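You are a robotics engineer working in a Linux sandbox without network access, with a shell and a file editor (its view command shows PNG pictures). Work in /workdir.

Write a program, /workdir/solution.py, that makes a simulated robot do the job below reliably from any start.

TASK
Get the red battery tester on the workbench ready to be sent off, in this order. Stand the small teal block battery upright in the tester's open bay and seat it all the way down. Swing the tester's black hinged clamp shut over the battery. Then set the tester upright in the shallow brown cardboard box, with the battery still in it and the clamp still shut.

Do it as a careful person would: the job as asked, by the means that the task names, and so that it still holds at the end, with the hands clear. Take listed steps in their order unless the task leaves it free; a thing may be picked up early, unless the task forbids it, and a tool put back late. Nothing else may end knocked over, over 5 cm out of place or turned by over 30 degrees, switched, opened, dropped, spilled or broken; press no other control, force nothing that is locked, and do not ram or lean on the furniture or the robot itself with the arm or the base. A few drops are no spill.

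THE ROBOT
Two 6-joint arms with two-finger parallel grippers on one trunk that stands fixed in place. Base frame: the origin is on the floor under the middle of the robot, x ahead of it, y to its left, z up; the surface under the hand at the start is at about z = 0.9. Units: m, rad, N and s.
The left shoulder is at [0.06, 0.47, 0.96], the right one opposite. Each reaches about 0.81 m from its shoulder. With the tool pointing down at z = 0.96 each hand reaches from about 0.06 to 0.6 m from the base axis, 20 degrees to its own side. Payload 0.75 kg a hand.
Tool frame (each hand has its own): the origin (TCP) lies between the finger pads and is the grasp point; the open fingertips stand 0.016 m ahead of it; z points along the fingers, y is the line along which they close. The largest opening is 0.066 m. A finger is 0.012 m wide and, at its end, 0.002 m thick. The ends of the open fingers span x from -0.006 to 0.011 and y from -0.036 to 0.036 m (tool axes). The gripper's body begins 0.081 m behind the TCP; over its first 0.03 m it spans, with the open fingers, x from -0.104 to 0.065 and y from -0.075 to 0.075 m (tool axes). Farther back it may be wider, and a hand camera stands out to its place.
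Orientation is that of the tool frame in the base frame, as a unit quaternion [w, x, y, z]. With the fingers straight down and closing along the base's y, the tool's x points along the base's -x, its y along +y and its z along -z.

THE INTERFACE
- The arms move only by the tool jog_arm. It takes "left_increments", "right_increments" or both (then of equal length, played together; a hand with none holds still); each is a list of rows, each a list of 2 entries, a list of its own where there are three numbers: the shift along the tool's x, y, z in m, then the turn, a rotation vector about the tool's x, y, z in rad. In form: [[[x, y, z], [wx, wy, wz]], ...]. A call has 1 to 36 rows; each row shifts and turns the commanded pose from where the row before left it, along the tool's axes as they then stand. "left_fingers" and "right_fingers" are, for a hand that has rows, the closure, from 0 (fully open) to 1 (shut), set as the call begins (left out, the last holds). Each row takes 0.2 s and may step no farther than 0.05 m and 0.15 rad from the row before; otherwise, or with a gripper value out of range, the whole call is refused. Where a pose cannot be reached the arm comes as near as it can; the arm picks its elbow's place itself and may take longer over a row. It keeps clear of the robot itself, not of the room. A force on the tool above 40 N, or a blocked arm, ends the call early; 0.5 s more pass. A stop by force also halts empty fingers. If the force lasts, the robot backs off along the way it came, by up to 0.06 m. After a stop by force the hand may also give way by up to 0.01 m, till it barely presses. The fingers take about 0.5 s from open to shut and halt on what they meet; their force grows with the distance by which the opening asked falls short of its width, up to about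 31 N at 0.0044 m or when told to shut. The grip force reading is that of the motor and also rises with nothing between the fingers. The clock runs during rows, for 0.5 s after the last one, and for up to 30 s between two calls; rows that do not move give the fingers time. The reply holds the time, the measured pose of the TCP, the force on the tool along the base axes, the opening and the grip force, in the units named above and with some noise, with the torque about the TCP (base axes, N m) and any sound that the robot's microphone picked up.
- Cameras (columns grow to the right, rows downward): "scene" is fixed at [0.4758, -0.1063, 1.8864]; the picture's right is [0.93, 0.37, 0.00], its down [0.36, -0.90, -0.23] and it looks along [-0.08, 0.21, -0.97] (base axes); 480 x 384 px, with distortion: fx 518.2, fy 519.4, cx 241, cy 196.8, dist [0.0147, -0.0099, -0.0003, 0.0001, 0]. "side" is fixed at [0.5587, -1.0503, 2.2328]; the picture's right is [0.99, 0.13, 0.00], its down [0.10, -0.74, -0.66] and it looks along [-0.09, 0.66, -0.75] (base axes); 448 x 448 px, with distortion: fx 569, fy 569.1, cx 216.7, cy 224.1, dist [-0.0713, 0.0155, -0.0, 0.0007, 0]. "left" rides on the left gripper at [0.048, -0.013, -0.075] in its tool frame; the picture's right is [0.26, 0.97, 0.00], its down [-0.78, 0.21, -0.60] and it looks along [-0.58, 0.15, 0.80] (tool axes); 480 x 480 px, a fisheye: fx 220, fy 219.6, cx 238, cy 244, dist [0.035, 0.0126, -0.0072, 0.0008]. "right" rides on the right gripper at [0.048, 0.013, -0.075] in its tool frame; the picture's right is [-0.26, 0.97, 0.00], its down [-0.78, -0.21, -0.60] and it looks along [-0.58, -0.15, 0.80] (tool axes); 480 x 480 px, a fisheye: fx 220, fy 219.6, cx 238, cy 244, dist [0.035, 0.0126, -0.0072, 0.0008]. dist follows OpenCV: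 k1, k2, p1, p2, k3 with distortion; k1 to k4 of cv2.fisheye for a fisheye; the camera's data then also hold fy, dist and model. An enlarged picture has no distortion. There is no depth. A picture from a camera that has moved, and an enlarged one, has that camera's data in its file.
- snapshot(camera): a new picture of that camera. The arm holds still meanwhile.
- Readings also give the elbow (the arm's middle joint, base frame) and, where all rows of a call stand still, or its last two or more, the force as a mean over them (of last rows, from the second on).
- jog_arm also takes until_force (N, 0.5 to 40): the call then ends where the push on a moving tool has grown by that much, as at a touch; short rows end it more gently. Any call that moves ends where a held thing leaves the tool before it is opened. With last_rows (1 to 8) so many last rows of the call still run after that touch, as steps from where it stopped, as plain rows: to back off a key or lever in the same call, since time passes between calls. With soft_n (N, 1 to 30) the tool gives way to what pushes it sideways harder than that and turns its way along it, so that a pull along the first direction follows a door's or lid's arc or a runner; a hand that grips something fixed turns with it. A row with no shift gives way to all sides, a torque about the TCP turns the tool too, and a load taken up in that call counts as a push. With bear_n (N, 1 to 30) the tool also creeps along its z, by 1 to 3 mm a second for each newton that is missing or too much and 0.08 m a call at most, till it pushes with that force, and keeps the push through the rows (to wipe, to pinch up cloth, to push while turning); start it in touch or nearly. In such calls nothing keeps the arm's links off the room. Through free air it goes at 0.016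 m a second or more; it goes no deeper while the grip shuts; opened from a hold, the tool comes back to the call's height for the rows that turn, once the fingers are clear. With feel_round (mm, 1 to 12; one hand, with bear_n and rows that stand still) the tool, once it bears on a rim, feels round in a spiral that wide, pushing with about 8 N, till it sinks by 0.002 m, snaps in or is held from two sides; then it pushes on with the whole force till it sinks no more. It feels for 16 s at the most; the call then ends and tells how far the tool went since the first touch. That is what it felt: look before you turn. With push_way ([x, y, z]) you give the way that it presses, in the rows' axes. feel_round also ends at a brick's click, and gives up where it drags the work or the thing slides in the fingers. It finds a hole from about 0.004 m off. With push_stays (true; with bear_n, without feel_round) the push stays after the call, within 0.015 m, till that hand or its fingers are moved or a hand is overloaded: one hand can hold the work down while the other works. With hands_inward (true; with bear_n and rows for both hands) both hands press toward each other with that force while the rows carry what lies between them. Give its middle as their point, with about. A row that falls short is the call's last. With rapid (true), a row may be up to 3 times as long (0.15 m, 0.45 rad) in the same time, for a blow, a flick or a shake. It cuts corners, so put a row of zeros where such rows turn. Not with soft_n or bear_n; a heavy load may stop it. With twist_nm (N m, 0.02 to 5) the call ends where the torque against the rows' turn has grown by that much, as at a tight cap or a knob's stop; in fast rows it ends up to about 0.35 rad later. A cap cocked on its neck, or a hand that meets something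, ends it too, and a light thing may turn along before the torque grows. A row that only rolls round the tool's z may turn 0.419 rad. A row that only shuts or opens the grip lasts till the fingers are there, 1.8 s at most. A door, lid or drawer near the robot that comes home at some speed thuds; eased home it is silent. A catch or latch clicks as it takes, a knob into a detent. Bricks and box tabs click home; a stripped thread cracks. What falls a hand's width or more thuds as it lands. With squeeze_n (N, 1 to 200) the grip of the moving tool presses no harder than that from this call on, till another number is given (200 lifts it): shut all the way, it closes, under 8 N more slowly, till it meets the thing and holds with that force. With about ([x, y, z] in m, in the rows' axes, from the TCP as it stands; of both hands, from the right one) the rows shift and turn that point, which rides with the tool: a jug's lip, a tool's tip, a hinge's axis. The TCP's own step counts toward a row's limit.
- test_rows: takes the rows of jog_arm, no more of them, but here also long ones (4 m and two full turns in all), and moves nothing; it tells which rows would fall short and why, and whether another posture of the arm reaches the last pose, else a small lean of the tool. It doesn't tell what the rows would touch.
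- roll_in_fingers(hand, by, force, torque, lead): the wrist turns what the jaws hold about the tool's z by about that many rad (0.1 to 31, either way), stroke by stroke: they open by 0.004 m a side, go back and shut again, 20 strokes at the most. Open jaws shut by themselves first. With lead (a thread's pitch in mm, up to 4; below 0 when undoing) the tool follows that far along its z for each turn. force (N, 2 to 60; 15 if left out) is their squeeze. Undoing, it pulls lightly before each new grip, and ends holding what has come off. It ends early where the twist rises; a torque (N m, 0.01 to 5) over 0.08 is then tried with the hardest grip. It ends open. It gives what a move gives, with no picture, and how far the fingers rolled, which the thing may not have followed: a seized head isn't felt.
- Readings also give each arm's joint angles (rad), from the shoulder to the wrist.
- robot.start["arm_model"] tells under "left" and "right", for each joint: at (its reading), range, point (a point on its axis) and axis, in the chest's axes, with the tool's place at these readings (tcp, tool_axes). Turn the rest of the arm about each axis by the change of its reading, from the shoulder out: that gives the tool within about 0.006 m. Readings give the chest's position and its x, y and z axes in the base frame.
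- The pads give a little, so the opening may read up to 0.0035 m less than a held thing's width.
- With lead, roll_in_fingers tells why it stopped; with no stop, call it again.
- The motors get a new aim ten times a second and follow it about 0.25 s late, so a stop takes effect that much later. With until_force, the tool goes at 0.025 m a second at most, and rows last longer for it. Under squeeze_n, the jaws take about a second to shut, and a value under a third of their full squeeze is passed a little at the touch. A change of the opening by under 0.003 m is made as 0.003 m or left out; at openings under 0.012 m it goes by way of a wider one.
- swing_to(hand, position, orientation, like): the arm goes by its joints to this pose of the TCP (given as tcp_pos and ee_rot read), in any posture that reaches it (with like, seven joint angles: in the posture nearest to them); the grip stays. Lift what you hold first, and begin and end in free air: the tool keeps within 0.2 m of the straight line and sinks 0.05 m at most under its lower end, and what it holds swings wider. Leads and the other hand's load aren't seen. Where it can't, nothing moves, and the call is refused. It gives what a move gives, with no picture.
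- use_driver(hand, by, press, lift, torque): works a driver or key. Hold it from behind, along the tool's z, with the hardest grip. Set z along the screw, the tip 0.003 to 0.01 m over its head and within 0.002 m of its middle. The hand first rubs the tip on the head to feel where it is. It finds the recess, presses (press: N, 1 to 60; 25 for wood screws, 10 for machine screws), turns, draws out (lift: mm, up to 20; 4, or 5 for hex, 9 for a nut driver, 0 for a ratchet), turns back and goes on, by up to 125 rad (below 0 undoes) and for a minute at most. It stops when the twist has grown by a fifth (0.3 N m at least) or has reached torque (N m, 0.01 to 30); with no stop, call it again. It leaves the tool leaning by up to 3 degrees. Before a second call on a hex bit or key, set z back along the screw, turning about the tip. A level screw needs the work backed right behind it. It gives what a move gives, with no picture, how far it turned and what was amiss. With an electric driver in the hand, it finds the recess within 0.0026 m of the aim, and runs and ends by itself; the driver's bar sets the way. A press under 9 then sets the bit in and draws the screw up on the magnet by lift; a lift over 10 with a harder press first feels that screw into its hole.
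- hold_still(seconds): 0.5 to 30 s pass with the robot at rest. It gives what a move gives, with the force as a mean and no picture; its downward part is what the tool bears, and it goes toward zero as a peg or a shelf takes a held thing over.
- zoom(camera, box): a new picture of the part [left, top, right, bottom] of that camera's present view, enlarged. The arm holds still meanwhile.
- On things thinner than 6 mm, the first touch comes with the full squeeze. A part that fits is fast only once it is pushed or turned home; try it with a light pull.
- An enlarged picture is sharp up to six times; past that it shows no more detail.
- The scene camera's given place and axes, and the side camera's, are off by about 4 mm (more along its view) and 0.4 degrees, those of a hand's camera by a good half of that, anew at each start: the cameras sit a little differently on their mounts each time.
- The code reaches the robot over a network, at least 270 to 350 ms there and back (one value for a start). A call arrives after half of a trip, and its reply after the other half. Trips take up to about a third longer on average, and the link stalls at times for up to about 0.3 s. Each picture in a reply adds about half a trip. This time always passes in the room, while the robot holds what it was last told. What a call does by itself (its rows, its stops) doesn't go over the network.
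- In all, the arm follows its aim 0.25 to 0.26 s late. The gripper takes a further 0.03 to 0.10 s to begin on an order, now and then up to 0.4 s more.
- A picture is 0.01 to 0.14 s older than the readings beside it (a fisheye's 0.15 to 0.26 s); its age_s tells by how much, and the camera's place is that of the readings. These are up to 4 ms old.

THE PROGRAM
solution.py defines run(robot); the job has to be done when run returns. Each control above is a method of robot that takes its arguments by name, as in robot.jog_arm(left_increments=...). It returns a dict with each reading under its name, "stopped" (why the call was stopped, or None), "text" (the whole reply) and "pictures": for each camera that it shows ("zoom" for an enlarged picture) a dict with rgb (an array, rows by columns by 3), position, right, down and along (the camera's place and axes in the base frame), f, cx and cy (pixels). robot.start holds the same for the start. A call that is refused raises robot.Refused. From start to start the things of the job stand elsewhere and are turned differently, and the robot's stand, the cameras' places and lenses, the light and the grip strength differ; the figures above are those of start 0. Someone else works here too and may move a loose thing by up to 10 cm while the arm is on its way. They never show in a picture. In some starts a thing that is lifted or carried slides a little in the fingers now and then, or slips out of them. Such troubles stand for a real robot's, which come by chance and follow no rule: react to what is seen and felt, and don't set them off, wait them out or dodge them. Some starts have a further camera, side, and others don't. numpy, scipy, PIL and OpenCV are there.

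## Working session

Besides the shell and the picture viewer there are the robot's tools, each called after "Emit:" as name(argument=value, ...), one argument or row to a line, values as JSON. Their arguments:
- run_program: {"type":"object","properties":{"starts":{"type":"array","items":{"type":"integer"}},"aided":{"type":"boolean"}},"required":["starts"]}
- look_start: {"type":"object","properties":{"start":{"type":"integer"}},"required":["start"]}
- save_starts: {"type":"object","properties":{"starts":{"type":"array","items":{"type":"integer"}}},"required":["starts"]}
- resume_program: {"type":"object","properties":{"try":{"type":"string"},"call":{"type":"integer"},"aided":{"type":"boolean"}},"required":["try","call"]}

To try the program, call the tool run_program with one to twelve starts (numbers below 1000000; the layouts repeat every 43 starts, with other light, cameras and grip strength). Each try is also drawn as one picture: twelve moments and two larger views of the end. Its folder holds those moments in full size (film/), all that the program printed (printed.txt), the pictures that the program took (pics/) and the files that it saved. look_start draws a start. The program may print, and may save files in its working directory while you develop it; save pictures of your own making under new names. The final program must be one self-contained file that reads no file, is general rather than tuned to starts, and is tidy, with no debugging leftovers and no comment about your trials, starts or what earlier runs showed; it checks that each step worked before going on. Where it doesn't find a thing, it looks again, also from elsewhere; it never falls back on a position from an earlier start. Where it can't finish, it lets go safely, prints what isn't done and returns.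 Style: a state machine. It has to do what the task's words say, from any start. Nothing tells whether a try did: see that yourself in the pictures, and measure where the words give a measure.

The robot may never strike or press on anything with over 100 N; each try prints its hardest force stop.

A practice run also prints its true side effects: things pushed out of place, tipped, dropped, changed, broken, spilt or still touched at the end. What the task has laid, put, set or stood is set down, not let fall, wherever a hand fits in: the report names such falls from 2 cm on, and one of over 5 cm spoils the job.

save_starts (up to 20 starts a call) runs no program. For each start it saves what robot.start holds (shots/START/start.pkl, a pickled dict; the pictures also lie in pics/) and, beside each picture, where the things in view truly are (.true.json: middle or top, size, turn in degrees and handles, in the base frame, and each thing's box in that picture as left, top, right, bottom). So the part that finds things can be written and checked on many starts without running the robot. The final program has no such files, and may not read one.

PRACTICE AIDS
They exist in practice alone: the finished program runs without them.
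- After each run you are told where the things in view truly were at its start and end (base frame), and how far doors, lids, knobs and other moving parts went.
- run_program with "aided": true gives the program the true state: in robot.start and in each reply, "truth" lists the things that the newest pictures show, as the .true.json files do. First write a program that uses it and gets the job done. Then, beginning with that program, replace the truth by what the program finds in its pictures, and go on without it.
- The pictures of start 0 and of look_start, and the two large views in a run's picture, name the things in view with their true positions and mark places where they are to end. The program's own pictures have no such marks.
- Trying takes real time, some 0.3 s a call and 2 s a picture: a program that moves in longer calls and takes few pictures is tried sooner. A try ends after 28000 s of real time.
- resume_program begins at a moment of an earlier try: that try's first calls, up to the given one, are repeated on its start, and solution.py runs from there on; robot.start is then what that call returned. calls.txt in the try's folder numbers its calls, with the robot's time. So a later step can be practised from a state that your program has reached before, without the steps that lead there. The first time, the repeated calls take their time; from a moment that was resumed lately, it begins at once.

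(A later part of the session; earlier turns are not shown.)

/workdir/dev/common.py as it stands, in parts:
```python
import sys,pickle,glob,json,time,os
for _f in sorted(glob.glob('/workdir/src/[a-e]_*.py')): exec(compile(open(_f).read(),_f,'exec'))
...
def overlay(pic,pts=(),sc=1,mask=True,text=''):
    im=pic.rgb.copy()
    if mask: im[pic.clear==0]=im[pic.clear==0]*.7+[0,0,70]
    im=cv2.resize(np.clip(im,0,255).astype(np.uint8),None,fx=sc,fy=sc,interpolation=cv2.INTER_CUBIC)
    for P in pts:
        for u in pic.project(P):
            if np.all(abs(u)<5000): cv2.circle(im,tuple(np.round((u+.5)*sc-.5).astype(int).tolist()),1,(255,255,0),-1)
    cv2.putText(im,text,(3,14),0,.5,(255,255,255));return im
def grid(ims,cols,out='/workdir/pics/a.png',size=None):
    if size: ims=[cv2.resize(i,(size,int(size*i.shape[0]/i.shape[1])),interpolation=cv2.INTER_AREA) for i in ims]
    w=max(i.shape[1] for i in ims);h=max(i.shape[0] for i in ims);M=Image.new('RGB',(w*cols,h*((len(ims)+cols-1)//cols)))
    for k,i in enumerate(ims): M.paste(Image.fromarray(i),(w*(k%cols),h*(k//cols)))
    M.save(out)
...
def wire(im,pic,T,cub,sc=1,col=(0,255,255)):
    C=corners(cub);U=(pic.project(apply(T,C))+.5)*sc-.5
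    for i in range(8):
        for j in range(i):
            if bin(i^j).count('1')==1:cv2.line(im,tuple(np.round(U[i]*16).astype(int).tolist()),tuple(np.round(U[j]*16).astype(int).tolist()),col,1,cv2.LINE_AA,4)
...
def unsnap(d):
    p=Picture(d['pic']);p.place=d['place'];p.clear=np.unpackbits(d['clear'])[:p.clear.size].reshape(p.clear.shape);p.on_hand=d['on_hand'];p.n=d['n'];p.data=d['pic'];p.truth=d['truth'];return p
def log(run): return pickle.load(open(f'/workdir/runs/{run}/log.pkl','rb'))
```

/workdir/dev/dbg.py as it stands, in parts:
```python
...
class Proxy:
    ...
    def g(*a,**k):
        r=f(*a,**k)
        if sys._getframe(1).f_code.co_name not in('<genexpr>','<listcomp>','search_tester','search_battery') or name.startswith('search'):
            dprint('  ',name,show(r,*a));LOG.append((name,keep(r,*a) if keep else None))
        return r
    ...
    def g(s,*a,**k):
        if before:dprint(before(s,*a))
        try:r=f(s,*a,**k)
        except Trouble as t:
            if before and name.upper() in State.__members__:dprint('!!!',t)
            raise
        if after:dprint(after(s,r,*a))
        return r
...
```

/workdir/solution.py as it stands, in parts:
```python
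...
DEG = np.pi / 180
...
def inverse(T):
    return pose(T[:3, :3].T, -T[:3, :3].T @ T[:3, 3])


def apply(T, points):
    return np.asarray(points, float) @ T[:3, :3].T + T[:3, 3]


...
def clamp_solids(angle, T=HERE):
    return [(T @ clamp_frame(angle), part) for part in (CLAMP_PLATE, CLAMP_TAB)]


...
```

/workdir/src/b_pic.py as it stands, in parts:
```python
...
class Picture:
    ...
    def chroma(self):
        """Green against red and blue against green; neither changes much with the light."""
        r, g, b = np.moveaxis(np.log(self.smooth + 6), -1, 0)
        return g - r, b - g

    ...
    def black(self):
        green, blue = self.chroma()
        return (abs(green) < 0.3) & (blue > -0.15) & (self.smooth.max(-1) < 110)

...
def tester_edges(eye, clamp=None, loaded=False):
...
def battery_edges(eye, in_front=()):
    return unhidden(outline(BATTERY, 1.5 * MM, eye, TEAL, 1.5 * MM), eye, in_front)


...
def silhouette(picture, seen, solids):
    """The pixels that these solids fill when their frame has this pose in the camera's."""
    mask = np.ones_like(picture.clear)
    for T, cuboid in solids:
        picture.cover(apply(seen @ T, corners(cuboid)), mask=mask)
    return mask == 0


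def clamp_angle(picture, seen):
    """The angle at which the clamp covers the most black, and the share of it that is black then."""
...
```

Emit:
run_program(
  starts=[0,1,2,4,5,6],
  aided=true,
)

```text
start 0: the program ran to its end; ended at 125 s after 74 calls; force stops 0; side effects: none; picture: runs/013_start0/film.png
truly, at the start (base frame, m): block battery middle [0.361, 0.215, 0.924], turned -178.0 degrees; battery tester bay top [0.589, 0.142, 0.93], turned -117.0 degrees; battery tester contact clamp middle [0.607, 0.177, 1.016], turned to 115.0 degrees (shut 0.0, open 115.0); battery tester middle [0.547, 0.135, 0.939], turned -27.0 degrees; ornament box top [0.5, -0.1, 0.904], turned -180.0 degrees; ornament box middle [0.5, -0.1, 0.93], turned -180.0 degrees; battery tester test button middle [0.567, 0.1, 0.938], slid to -0.0 (shut 0.0, open 0.004); pool water tester read button middle [0.537, 0.4, 0.943], slid to -0.0 (shut 0.0, open 0.004); pool water tester light cap middle [0.637, 0.4, 0.973], turned to -0.0 degrees (shut 0.0, open 110.0)
truly, at the end (base frame, m): block battery middle [0.361, 0.215, 0.924], turned -178.0 degrees; battery tester bay top [0.589, 0.142, 0.93], turned -117.0 degrees; battery tester contact clamp middle [0.607, 0.177, 1.016], turned to 115.0 degrees (shut 0.0, open 115.0); battery tester middle [0.547, 0.135, 0.939], turned -27.0 degrees; ornament box top [0.5, -0.1, 0.904], turned -180.0 degrees; empty can middle [0.4, -0.5, 0.961], turned -90.0 degrees; battery tester test button middle [0.567, 0.1, 0.938], slid to -0.0 (shut 0.0, open 0.004); pool water tester read button middle [0.537, 0.4, 0.943], slid to -0.0 (shut 0.0, open 0.004); ornament box middle [0.5, -0.1, 0.93], turned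 -180.0 degrees; pool water tester light cap middle [0.637, 0.4, 0.973], turned to -0.0 degrees (shut 0.0, open 110.0)
truly, parts that move: battery tester contact clamp turns from 0 (shut) to 115 (open) degrees: 115 at the start, 115 to 115 on the way, 115 at the end; battery tester test button slides from 0 (shut) to 4 (open) mm: -0 at the start, -0 to -0 on the way, -0 at the end; pool water tester read button slides from 0 (shut) to 4 (open) mm: -0 at the start, -0 to -0 on the way, -0 at the end; pool water tester light cap turns from 0 (shut) to 110 (open) degrees: -0 at the start, -0 to -0 on the way, -0 at the end; battery drawer slides from 0 (shut) to 400 (open) mm: 0 at the start, 0 to 0 on the way, 0 at the end
SURVEY: the clamp is not seen well
SURVEY: the clamp is not seen well
SURVEY: the clamp is not seen well
SURVEY: the clamp is not seen well
SURVEY: the clamp is not seen well
SURVEY: the clamp is not seen well
SURVEY: the clamp is not seen well
SURVEY: the clamp is not seen well
SURVEY: the clamp is not seen well
SURVEY: the clamp is not seen well
SURVEY: the clamp is not seen well
SURVEY: the clamp is not seen well
Not done: seating the battery in the bay; shutting the clamp; setting the tester in the box

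start 1: the program ran to its end; ended at 325 s after 161 calls; force stops 0; side effects: none; picture: runs/013_start1/film.png
truly, at the start (base frame, m): block battery middle [0.455, 0.323, 0.924], turned -139.0 degrees; battery tester bay top [0.61, 0.199, 0.93], turned -54.0 degrees; battery tester contact clamp middle [0.586, 0.232, 1.016], turned to 115.0 degrees (shut 0.0, open 115.0); battery tester middle [0.597, 0.159, 0.939], turned 36.0 degrees; ornament box top [0.58, -0.096, 0.904], turned -177.0 degrees; empty can middle [0.4, -0.5, 0.961], turned -90.0 degrees; pool water tester read button middle [0.537, 0.4, 0.943], slid to -0.0 (shut 0.0, open 0.004); battery tester test button middle [0.637, 0.161, 0.938], slid to -0.0 (shut 0.0, open 0.004); pool water tester light cap middle [0.637, 0.4, 0.973], turned to -0.0 degrees (shut 0.0, open 110.0); pool water tester middle [0.6, 0.4, 0.922], turned -90.0 degrees
truly, at the end (base frame, m): block battery middle [0.455, 0.323, 0.924], turned -139.0 degrees; battery tester bay top [0.61, 0.199, 0.93], turned -54.0 degrees; battery tester contact clamp middle [0.586, 0.232, 1.016], turned to 115.0 degrees (shut 0.0, open 115.0); battery tester middle [0.597, 0.159, 0.939], turned 36.0 degrees; ornament box top [0.58, -0.096, 0.904], turned -177.0 degrees; empty can middle [0.4, -0.5, 0.961], turned -90.0 degrees; pool water tester read button middle [0.537, 0.4, 0.943], slid to -0.0 (shut 0.0, open 0.004); battery tester test button middle [0.637, 0.161, 0.938], slid to -0.0 (shut 0.0, open 0.004); pool water tester light cap middle [0.637, 0.4, 0.973], turned to -0.0 degrees (shut 0.0, open 110.0); pool water tester middle [0.6, 0.4, 0.922], turned -90.0 degrees
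truly, parts that move: battery tester contact clamp turns from 0 (shut) to 115 (open) degrees: 115 at the start, 115 to 115 on the way, 115 at the end; pool water tester read button slides from 0 (shut) to 4 (open) mm: -0 at the start, -0 to -0 on the way, -0 at the end; battery tester test button slides from 0 (shut) to 4 (open) mm: -0 at the start, -0 to -0 on the way, -0 at the end; pool water tester light cap turns from 0 (shut) to 110 (open) degrees: -0 at the start, -0 to -0 on the way, -0 at the end; battery drawer slides from 0 (shut) to 400 (open) mm: 0 at the start, 0 to 0 on the way, 0 at the end
SHIFT: the battery is not seen where it was
SHIFT: the battery is not seen where it was
SHIFT: the battery is not seen where it was
SHIFT: the battery is not seen where it was
SHIFT: the battery is not seen where it was
SHIFT: the battery is not seen where it was
SHIFT: the battery is not seen where it was
SHIFT: the battery is not seen where it was
TAKE_BATTERY: no way to do the step from here
TAKE_BATTERY: no way to do the step from here
TAKE_BATTERY: no way to do the step from here
TAKE_BATTERY: no way to do the step from here
Not done: seating the battery in the bay; shutting the clamp; setting the tester in the box

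start 2: the program ran to its end; ended at 209 s after 129 calls; force stops 0; side effects: none; picture: runs/013_start2/film.png
truly, at the start (base frame, m): block battery middle [0.536, 0.21, 0.924], turned -145.0 degrees; battery tester bay top [0.572, 0.148, 0.93], turned -80.0 degrees; battery tester contact clamp middle [0.565, 0.188, 1.016], turned to 115.0 degrees (shut 0.0, open 115.0); battery tester middle [0.543, 0.118, 0.939], turned 10.0 degrees; ornament box top [0.5, -0.1, 0.904], turned -180.0 degrees; ornament box middle [0.5, -0.1, 0.93], turned -180.0 degrees; pool water tester read button middle [0.537, 0.4, 0.943], slid to -0.0 (shut 0.0, open 0.004); battery tester test button middle [0.58, 0.102, 0.938], slid to -0.0 (shut 0.0, open 0.004); pool water tester middle [0.6, 0.4, 0.922], turned -90.0 degrees; pool water tester light cap middle [0.637, 0.4, 0.973], turned to -0.0 degrees (shut 0.0, open 110.0)
truly, at the end (base frame, m): block battery middle [0.57, 0.153, 0.954], turned 11.0 degrees; battery tester bay top [0.571, 0.157, 0.93], turned -78.0 degrees; battery tester contact clamp middle [0.563, 0.196, 1.016], turned to 115.0 degrees (shut 0.0, open 115.0); battery tester middle [0.543, 0.125, 0.939], turned 12.0 degrees; ornament box top [0.5, -0.1, 0.904], turned -180.0 degrees; empty can middle [0.4, -0.5, 0.961], turned -90.0 degrees; battery tester test button middle [0.581, 0.111, 0.938], slid to -0.0 (shut 0.0, open 0.004); pool water tester read button middle [0.537, 0.4, 0.943], slid to -0.0 (shut 0.0, open 0.004); pool water tester light cap middle [0.637, 0.4, 0.973], turned to -0.0 degrees (shut 0.0, open 110.0); pool water tester middle [0.6, 0.4, 0.922], turned -90.0 degrees; ornament box middle [0.5,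 -0.1, 0.93], turned -180.0 degrees
truly, parts that move: battery tester contact clamp turns from 0 (shut) to 115 (open) degrees: 115 at the start, 115 to 115 on the way, 115 at the end; pool water tester read button slides from 0 (shut) to 4 (open) mm: -0 at the start, -0 to -0 on the way, -0 at the end; battery tester test button slides from 0 (shut) to 4 (open) mm: -0 at the start, -0 to -0 on the way, -0 at the end; pool water tester light cap turns from 0 (shut) to 110 (open) degrees: -0 at the start, -0 to -0 on the way, -0 at the end; battery drawer slides from 0 (shut) to 400 (open) mm: 0 at the start, 0 to 0 on the way, 0 at the end
INSPECT: the clamp is not seen well
SURVEY: the clamp is not seen well
SURVEY: the clamp is not seen well
SURVEY: the clamp is not seen well
SURVEY: the clamp is not seen well
SURVEY: the clamp is not seen well
SURVEY: the clamp is not seen well
SURVEY: the clamp is not seen well
SURVEY: the clamp is not seen well
SURVEY: the clamp is not seen well
SURVEY: the clamp is not seen well
SURVEY: the clamp is not seen well
Not done: shutting the clamp; setting the tester in the box

start 4: the program ran to its end; ended at 258 s after 145 calls; force stops 0; side effects: none; picture: runs/013_start4/film.png
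truly, at the start (base frame, m): block battery middle [0.476, 0.356, 0.924], turned -122.0 degrees; battery tester bay top [0.415, 0.126, 0.93], turned 94.0 degrees; battery tester contact clamp middle [0.418, 0.086, 1.016], turned to 115.0 degrees (shut 0.0, open 115.0); battery tester middle [0.447, 0.154, 0.939], turned -176.0 degrees; ornament box top [0.5, -0.1, 0.904], turned -180.0 degrees; empty can middle [0.4, -0.5, 0.961], turned -90.0 degrees; battery tester test button middle [0.411, 0.173, 0.938], slid to -0.0 (shut 0.0, open 0.004); pool water tester read button middle [0.537, 0.4, 0.943], slid to -0.0 (shut 0.0, open 0.004); pool water tester light cap middle [0.637, 0.4, 0.973], turned to -0.0 degrees (shut 0.0, open 110.0); pool water tester middle [0.6, 0.4, 0.922], turned -90.0 degrees
truly, at the end (base frame, m): block battery middle [0.476, 0.356, 0.924], turned -122.0 degrees; battery tester bay top [0.415, 0.126, 0.93], turned 94.0 degrees; battery tester contact clamp middle [0.418, 0.086, 1.016], turned to 115.0 degrees (shut 0.0, open 115.0); battery tester middle [0.447, 0.154, 0.939], turned -176.0 degrees; ornament box top [0.5, -0.1, 0.904], turned -180.0 degrees; empty can middle [0.4, -0.5, 0.961], turned -90.0 degrees; battery tester test button middle [0.411, 0.173, 0.938], slid to -0.0 (shut 0.0, open 0.004); pool water tester read button middle [0.537, 0.4, 0.943], slid to -0.0 (shut 0.0, open 0.004); ornament box middle [0.5, -0.1, 0.93], turned -180.0 degrees; pool water tester light cap middle [0.637, 0.4, 0.973], turned to -0.0 degrees (shut 0.0, open 110.0); pool water tester middle [0.6, 0.4, 0.922], turned -90.0 degrees
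truly, parts that move: battery tester contact clamp turns from 0 (shut) to 115 (open) degrees: 115 at the start, 115 to 115 on the way, 115 at the end; battery tester test button slides from 0 (shut) to 4 (open) mm: -0 at the start, -0 to -0 on the way, -0 at the end; pool water tester read button slides from 0 (shut) to 4 (open) mm: -0 at the start, -0 to -0 on the way, -0 at the end; pool water tester light cap turns from 0 (shut) to 110 (open) degrees: -0 at the start, -0 to -0 on the way, -0 at the end; battery drawer slides from 0 (shut) to 400 (open) mm: 0 at the start, 0 to 0 on the way, 0 at the end
DECIDE: the clamp is not open
TAKE_BATTERY: no way to do the step from here
TAKE_BATTERY: no way to do the step from here
TAKE_BATTERY: no way to do the step from here
TAKE_BATTERY: no way to do the step from here
TAKE_BATTERY: no way to do the step from here
TAKE_BATTERY: no way to do the step from here
TAKE_BATTERY: no way to do the step from here
TAKE_BATTERY: no way to do the step from here
TAKE_BATTERY: no way to do the step from here
TAKE_BATTERY: no way to do the step from here
TAKE_BATTERY: no way to do the step from here
Not done: seating the battery in the bay; shutting the clamp; setting the tester in the box

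start 5: the program ran to its end; ended at 254 s after 138 calls; force stops 0; side effects: none; picture: runs/013_start5/film.png
truly, at the start (base frame, m): block battery middle [0.388, 0.272, 0.924], turned -10.0 degrees; battery tester bay top [0.437, 0.144, 0.93], turned -81.0 degrees; battery tester contact clamp middle [0.43, 0.184, 1.016], turned to 115.0 degrees (shut 0.0, open 115.0); battery tester middle [0.407, 0.114, 0.939], turned 9.0 degrees; ornament box top [0.5, -0.1, 0.904], turned -180.0 degrees; empty can middle [0.4, -0.5, 0.961], turned -90.0 degrees; battery tester test button middle [0.444, 0.098, 0.938], slid to -0.0 (shut 0.0, open 0.004); pool water tester read button middle [0.537, 0.4, 0.943], slid to -0.0 (shut 0.0, open 0.004); pool water tester middle [0.6, 0.4, 0.922], turned -90.0 degrees; pool water tester light cap middle [0.637, 0.4, 0.973], turned to -0.0 degrees (shut 0.0, open 110.0); test vial middle [0.68, 0.28, 0.931], turned -180.0 degrees; battery drawer middle [0.497, 0.3, 0.742], slid to 0.0 (shut 0.0, open 0.4)
truly, at the end (base frame, m): block battery middle [0.433, -0.032, 0.958], turned 33.0 degrees; battery tester bay top [0.435, -0.03, 0.934], turned -60.0 degrees; battery tester contact clamp middle [0.438, -0.034, 0.988], turned to 1.1 degrees (shut 0.0, open 115.0); battery tester middle [0.418, -0.069, 0.943], turned 30.0 degrees; ornament box top [0.5, -0.1, 0.904], turned -180.0 degrees; empty can middle [0.4, -0.5, 0.961], turned -90.0 degrees; battery tester test button middle [0.459, -0.071, 0.942], slid to -0.0 (shut 0.0, open 0.004); pool water tester read button middle [0.537, 0.4, 0.943], slid to -0.0 (shut 0.0, open 0.004); ornament box middle [0.5, -0.1, 0.93], turned -180.0 degrees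; pool water tester light cap middle [0.637, 0.4, 0.973], turned to -0.0 degrees (shut 0.0, open 110.0); pool water tester middle [0.6, 0.4, 0.922], turned -90.0 degrees
truly, parts that move: battery tester contact clamp turns from 0 (shut) to 115 (open) degrees: 115 at the start, 1.1 to 115 on the way, 1.1 at the end; battery tester test button slides from 0 (shut) to 4 (open) mm: -0 at the start, -0 to -0 on the way, -0 at the end; pool water tester read button slides from 0 (shut) to 4 (open) mm: -0 at the start, -0 to -0 on the way, -0 at the end; pool water tester light cap turns from 0 (shut) to 110 (open) degrees: -0 at the start, -0 to -0 on the way, -0 at the end; battery drawer slides from 0 (shut) to 400 (open) mm: 0 at the start, 0 to 0 on the way, 0 at the end; pool test drawer slides from 0 (shut) to 400 (open) mm: 0 at the start, 0 to 0 on the way, 0 at the end; date label printer power switch turns from 0 (shut) to 36 (open) degrees: -0 at the start, -0 to -0 on the way, -0 at the end; date label printer print button slides from 0 (shut) to 4 (open) mm: -0 at the start, -0 to -0 on the way, -0 at the end
TAKE_BATTERY: the battery is not seen where it was
SEAT_BATTERY: the tester has moved
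LET_GO: the battery does not sit right in the fingers
LET_GO: the battery does not sit right in the fingers
LET_GO: the battery does not sit right in the fingers
INSPECT: the clamp is not seen well
Done.

start 6: the program ran to its end; ended at 186 s after 96 calls; force stops 0; side effects: none; picture: runs/013_start6/film.png
truly, at the start (base frame, m): block battery middle [0.384, 0.3, 0.924], turned 42.0 degrees; battery tester bay top [0.402, 0.167, 0.93], turned -8.0 degrees; battery tester contact clamp middle [0.362, 0.173, 1.016], turned to 115.0 degrees (shut 0.0, open 115.0); battery tester middle [0.422, 0.13, 0.939], turned 82.0 degrees; ornament box top [0.5, -0.1, 0.904], turned -180.0 degrees; empty can middle [0.4, -0.5, 0.961], turned -90.0 degrees; battery tester test button middle [0.449, 0.161, 0.938], slid to -0.0 (shut 0.0, open 0.004); pool water tester read button middle [0.537, 0.4, 0.943], slid to -0.0 (shut 0.0, open 0.004); pool water tester light cap middle [0.637, 0.4, 0.973], turned to -0.0 degrees (shut 0.0, open 110.0); pool water tester middle [0.6, 0.4, 0.922], turned -90.0 degrees
truly, at the end (base frame, m): block battery middle [0.438, -0.028, 0.958], turned 11.0 degrees; battery tester bay top [0.438, -0.026, 0.934], turned -78.0 degrees; battery tester contact clamp middle [0.439, -0.031, 0.988], turned to 1.0 degrees (shut 0.0, open 115.0); battery tester middle [0.41, -0.057, 0.943], turned 12.0 degrees; ornament box top [0.5, -0.1, 0.904], turned -180.0 degrees; empty can middle [0.4, -0.5, 0.961], turned -90.0 degrees; pool water tester read button middle [0.537, 0.4, 0.943], slid to -0.0 (shut 0.0, open 0.004); battery tester test button middle [0.447, -0.072, 0.942], slid to -0.0 (shut 0.0, open 0.004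); pool water tester light cap middle [0.637, 0.4, 0.973], turned to -0.0 degrees (shut 0.0, open 110.0); pool water tester middle [0.6, 0.4, 0.922], turned -90.0 degrees; ornament box middle [0.5, -0.1, 0.93], turned -180.0 degrees
truly, parts that move: battery tester contact clamp turns from 0 (shut) to 115 (open) degrees: 115 at the start, 0.7 to 115 on the way, 1 at the end; battery tester test button slides from 0 (shut) to 4 (open) mm: -0 at the start, -0 to -0 on the way, -0 at the end; pool water tester read button slides from 0 (shut) to 4 (open) mm: -0 at the start, -0 to -0 on the way, -0 at the end; pool water tester light cap turns from 0 (shut) to 110 (open) degrees: -0 at the start, -0 to -0 on the way, -0 at the end; battery drawer slides from 0 (shut) to 400 (open) mm: 0 at the start, 0 to 0 on the way, 0 at the end; pool test drawer slides from 0 (shut) to 400 (open) mm: 0 at the start, 0 to 0 on the way, 0 at the end; date label printer power switch turns from 0 (shut) to 36 (open) degrees: -0 at the start, -0 to -0 on the way, -0 at the end; date label printer print button slides from 0 (shut) to 4 (open) mm: -0 at the start, -0 to -0 on the way, -0 at the end
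TAKE_TESTER: the tester does not sit right in the fingers
Done.
```

```bash
cd /workdir && sed -i 's/^import sys$/import sys\nprint=lambda *a:(builtins.print(*a) if a[0].startswith(("Done","Not done")) else None)/' dev/dbg.py && cat > dev/v9.py <<'E'
from common import *
ims=[]
for arg in sys.argv[1:]:
  run,k=arg.split(':');ls=[l for name,l in log(run) if name=='clamp_angle'];l=ls[int(k)]
  p=unsnap(l['p']);a,s=clamp_angle(p,l['seen']);im=overlay(p,text=f"{run} {p.n} {a/DEG:.0f} {s:.2f}")
  for T,c in clamp_solids(a):wire(im,p,l['seen']@T,c)
  m=im.copy();m[p.black()]=[255,255,255];ims+=[im,m]
  sh=silhouette(p,l['seen'],clamp_solids(a));g,b=p.chroma();print(np.percentile(g[sh],[20,50,80]),np.percentile(b[sh],[20,50,80]),np.percentile(p.smooth.max(-1)[sh],[20,50,80]))
grid(ims,4,size=330)
E
cd dev; python3 v9.py 013_start0:1 013_start2:3 013_start2:5 013_start4:1; grep -v '^   \.' ../runs/013_start1/dbg.txt | sed -n '3,22p' | cut -c1-170
```

```text
[-0.4063 -0.2594 -0.1634] [-0.8387 -0.2613 -0.073 ] [14.0356 19.3484 96.4597]
[-0.415  -0.2481 -0.1395] [-0.5728 -0.1798 -0.0668] [14.0022 23.5212 43.9842]
[-0.4152 -0.2542 -0.1429] [-0.5945 -0.1893 -0.063 ] [14.2633 25.8657 54.8305]
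[-0.3413 -0.1096  0.0049] [-0.1975 -0.1094 -0.0373] [ 5.474  10.6115 48.4617]
   search_tester #2 0.82 352 (585,149,0.3 y37 l0.2)
   search_tester #3 0.31 150 (596,248,-0.1 y86 l0.2)
   search_tester #4 0.82 338 (602,155,15.9 y40 l4.4)
   fit_tester #6 0.09 36 (578,152,8.3 y31 l4.6)
   search_tester #6 0.91 366 (603,137,5.7 y38 l5.6)
   clamp_angle 112 0.58
   fit_tester #6 0.81 369 (603,137,5.7 y38 l5.4)
   clamp_angle 112 0.57
   fit_tester #6 0.81 369 (603,137,5.7 y38 l5.4)
   search_box (573,-104,0.0 y3 l0.0) 0.31
   search_box (568,-104,0.0 y3 l0.0) 0.31
   search_battery #11 0.76 78 (444,324,-3.8 y45 l2.6)
   marked_way_round (444,324,-3.8 y-135 l2.6) 1.23
   find_obstacles [586 408 58 100 54] [486 576 26 168 54] [504 376 14 26 126] [593 397 85 45 126] [504 578 24 114 126]
== DECIDE T(585,149,0.0 y37 l0.0) B(445,323,0.0 y-135 l0.0) cl115 loadedFalse skew[1.4 5.3 -1.0] off[-6 -0 1]
== SHIFT T(585,149,0.0 y37 l0.0) B(445,323,0.0 y-135 l0.0) cl115 loadedFalse skew[1.4 5.3 -1.0] off[-6 -0 1]
 take battery h-0t-30
   fit_battery #14 0.00 0 (438,322,0.0 y-132 l4.4)
!!! the battery is not seen where it was
== LET_GO T(585,149,0.0 y37 l0.0) B(445,323,0.0 y-135 l0.0) cl115 loadedFalse skew[1.4 5.3 -1.0] off[-6 -0 1]
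```

View /workdir/pics/a.png

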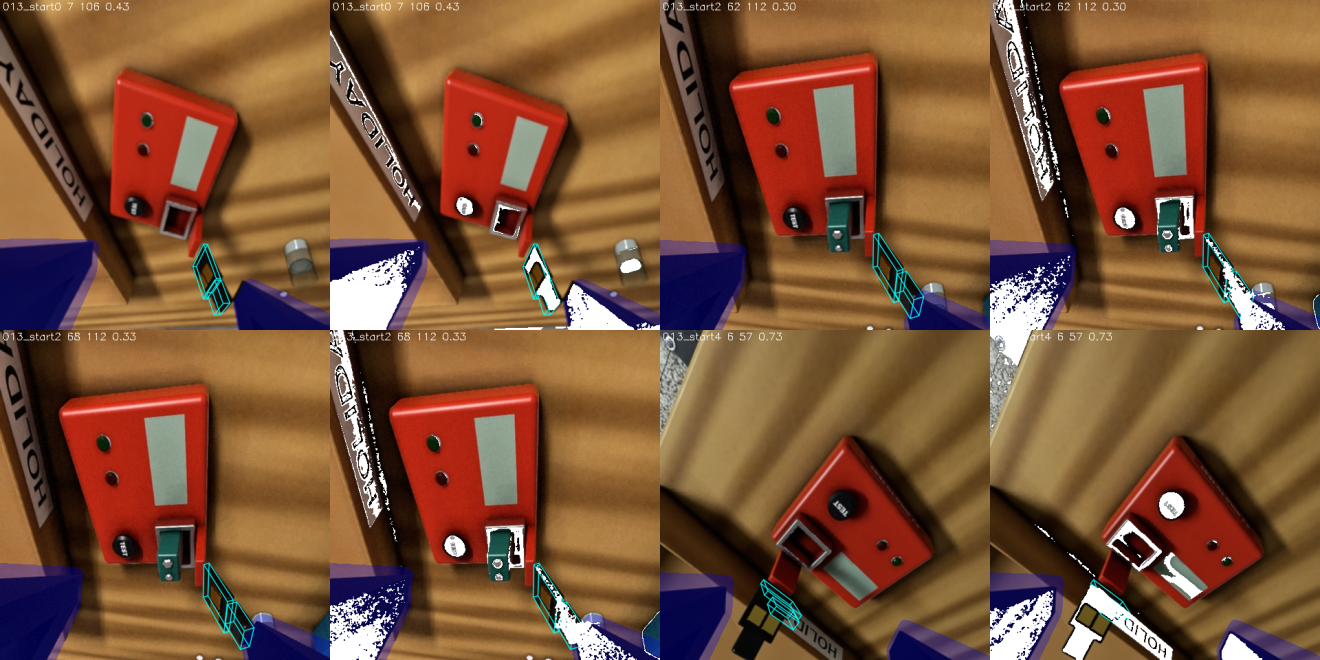

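```bash
cd /workdir/dev && cat > v10.py <<'E'
from common import *
ims=[]
for arg in sys.argv[1:]:
  run,ns=arg.split(':');want=list(map(int,ns.split(',')));seenn=set()
  for name,l in log(run)[::-1]:
    if name in('fit_tester','fit_battery','search_battery','search_tester') and l['p']['n'] in want and (l['p']['n'],name[-1]) not in seenn and l['seen'] is not None:
        p=unsnap(l['p']);seen=l['seen'];seenn.add((p.n,name[-1]))
        eye=inverse(seen)[:3,3];a=l['args']
        e=tester_edges(eye,*a[name[0]=='f':]) if name.endswith('tester') else battery_edges(eye)
        im=overlay(p,[apply(seen,e[:,:3])],1,text=f"{run} {p.n} {l['share']:.2f}")
        ims.append(im)
grid(ims,4,size=330)
E
grep -B3 '!!!' ../runs/013_start5/dbg.txt | cut -c1-150 | head -24;  grep -B3 '!!!' ../runs/013_start6/dbg.txt | cut -c1-150; grep find_obs ../runs/013_start4/dbg.txt | head -2
```

```text
 take battery h90t-0
   .13 t28 n22 p[389 277 93] e[1 0 1] q[-12 -5] op50/0 t[407 114 39]9/0 a[388 272 24]-10/0 cl115  
   fit_battery #14 0.57 58 (385,280,-5.8 y-10 l0.6)
!!! the battery is not seen where it was
--
   tip in load [7.2 -0.0 25.3] turn [9 -11 -1]
   fit_tester #41 0.23 69 (405,115,-1.6 y14 l5.6)
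   search_tester #41 0.86 183 (398,141,1.0 y16 l0.6)
!!! the tester has moved
--
   .43 t87 n9 p[370 297 214] e[-0 1 -1] q[29 -11] op25/31 t[403 141 39]16/0 a[367 285 181]-11/10 cl115  
   .44 t90 n10 p[396 282 61] e[-0 -0 1] q[-7 -11] op25/31 t[403 140 39]16/0 a[393 268 28]-11/10 cl114  
   fit_battery #45 0.42 30 (389,277,20.8 y-12 l8.8)
!!! the battery does not sit right in the fingers
== LET_GO T(398,142,0.0 y16 l0.0) B(385,278,0.0 y-10 l0.0) cl115 loadedFalse skew[-0.8 3.1 -0.5] off[-5 6 4]
 put (385,278,0.0 y-10 l0.0)
   fit_battery #46 0.43 31 (389,277,20.8 y-12 l8.8)
!!! the battery does not sit right in the fingers
== LET_GO T(398,142,0.0 y16 l0.0) B(385,278,0.0 y-10 l0.0) cl115 loadedFalse skew[-0.8 3.1 -0.5] off[-5 6 4]
 put (385,278,0.0 y-10 l0.0)
   fit_battery #47 0.41 30 (389,277,21.0 y-12 l8.7)
!!! the battery does not sit right in the fingers
--
   fit_tester #96 0.84 366 (400,151,-0.5 y17 l0.8)
   .54 t110 n5 p[385 161 69] e[-1 3 -3] q[31 12] op26/32 t[420 132 40]83/0 a[400 169 54]82/0 cl1  
   .55 t111 n1 p[386 160 71] e[-1 2 -2] q[10 19] op26/33 t[420 131 41]83/1 a[400 168 56]82/0 cl2  
   fit_tester #56 0.07 13 (408,120,19.5 y81 l2.7)
!!! the tester does not sit right in the fingers
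   find_obstacles [677 286 26 15 54] [604 408 58 102 54] [490 570 32 172 54] [592 400 50 90 126] [480 570 32 162 126]
   find_obstacles [677 287 26 15 54] [604 412 106 58 54] [466 572 148 30 54] [590 402 48 92 126] [458 572 140 30 126]
```

```bash
cd /workdir/dev && python3 v10.py 013_start1:11,14 013_start5:14,41,45 013_start6:53,56 && sed -n '/== SEAT/,/!!!/p' ../runs/013_start5/dbg.txt | cut -c1-140 | head -14; sed -n '/== TAKE_TESTER/,/!!!/p' ../runs/013_start6/dbg.txt | cut -c1-140 | head -14
```

```text
== SEAT_BATTERY T(406,113,0.0 y9 l0.0) B(385,278,0.0 y-10 l0.0) cl115 loadedFalse skew[0.5 2.2 -0.5] off[-5 6 5]
   .36 t72 n11 p[318 321 221] e[-0 -0 3] q[24 0] op25/31 t[407 114 39]9/0 a[321 311 188]-11/6 cl115  
   .37 t74 n10 p[381 176 213] e[0 1 -3] q[-10 9] op25/31 t[407 114 39]9/0 a[384 167 178]9/9 cl115  
   .38 t77 n9 p[438 120 108] e[-1 -1 -1] q[-7 8] op25/31 t[407 114 39]9/0 a[442 111 74]9/9 cl115  
   fit_battery #39 0.61 33 (437,113,65.4 y9 l3.6)
   tip in load [-0.2 1.9 27.5] turn [1 -3 -2]
   fit_tester #39 0.95 139 (404,118,-0.5 y10 l1.5)
   foot in bay (-1,-35,35.2 y-1 l5.0)
   .40 t80 n6 p[430 151 95] e[-0 -1 -4] q[37 -8] op25/31 t[403 139 39]16/0 a[435 144 59]11/10 cl115  ['heard: click']
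   fit_battery #41 0.54 43 (425,151,53.8 y10 l11.4)
   tip in load [7.2 -0.0 25.3] turn [9 -11 -1]
   fit_tester #41 0.23 69 (405,115,-1.6 y14 l5.6)
   search_tester #41 0.86 183 (398,141,1.0 y16 l0.6)
!!! the tester has moved
== TAKE_TESTER T(425,133,0.0 y83 l0.0) BNone cl0 loadedTrue skew[1.2 2.3 -1.4] off[-2 1 -1]
 choose h-90t35
 take tester h-90t35
   .47 t100 n20 p[372 170 96] e[1 -4 3] q[-5 -12] op56/0 t[422 130 39]82/0 a[402 167 54]81/0 cl1  
   fit_tester #48 0.15 47 (418,134,-1.2 y82 l3.6)
   search_tester #48 0.89 280 (409,119,2.8 y80 l1.2)
   .49 t103 n5 p[373 162 69] e[-0 0 -1] q[-5 -9] op56/0 t[422 130 39]82/0 a[402 167 54]81/0 cl1  
   fit_tester #50 0.69 188 (409,121,0.4 y80 l0.2)
   search_tester #50 0.70 191 (409,121,0.4 y80 l0.2)
   .51 t106 n5 p[385 160 52] e[-1 0 0] q[-9 11] op56/0 t[422 130 39]82/0 a[402 167 54]81/0 cl1  
   .52 t108 n4 p[386 158 52] e[1 -1 1] q[-2 0] op40/33 t[423 129 40]82/0 a[403 166 54]81/0 cl1  
   fit_tester #53 0.64 139 (410,119,-0.1 y80 l0.8)
   tip in load [33.7 23.4 38.1] turn [-1 1 -0]
   .54 t110 n5 p[385 161 69] e[-1 3 -3] q[31 12] op26/32 t[420 132 40]83/0 a[400 169 54]82/0 cl1  
```

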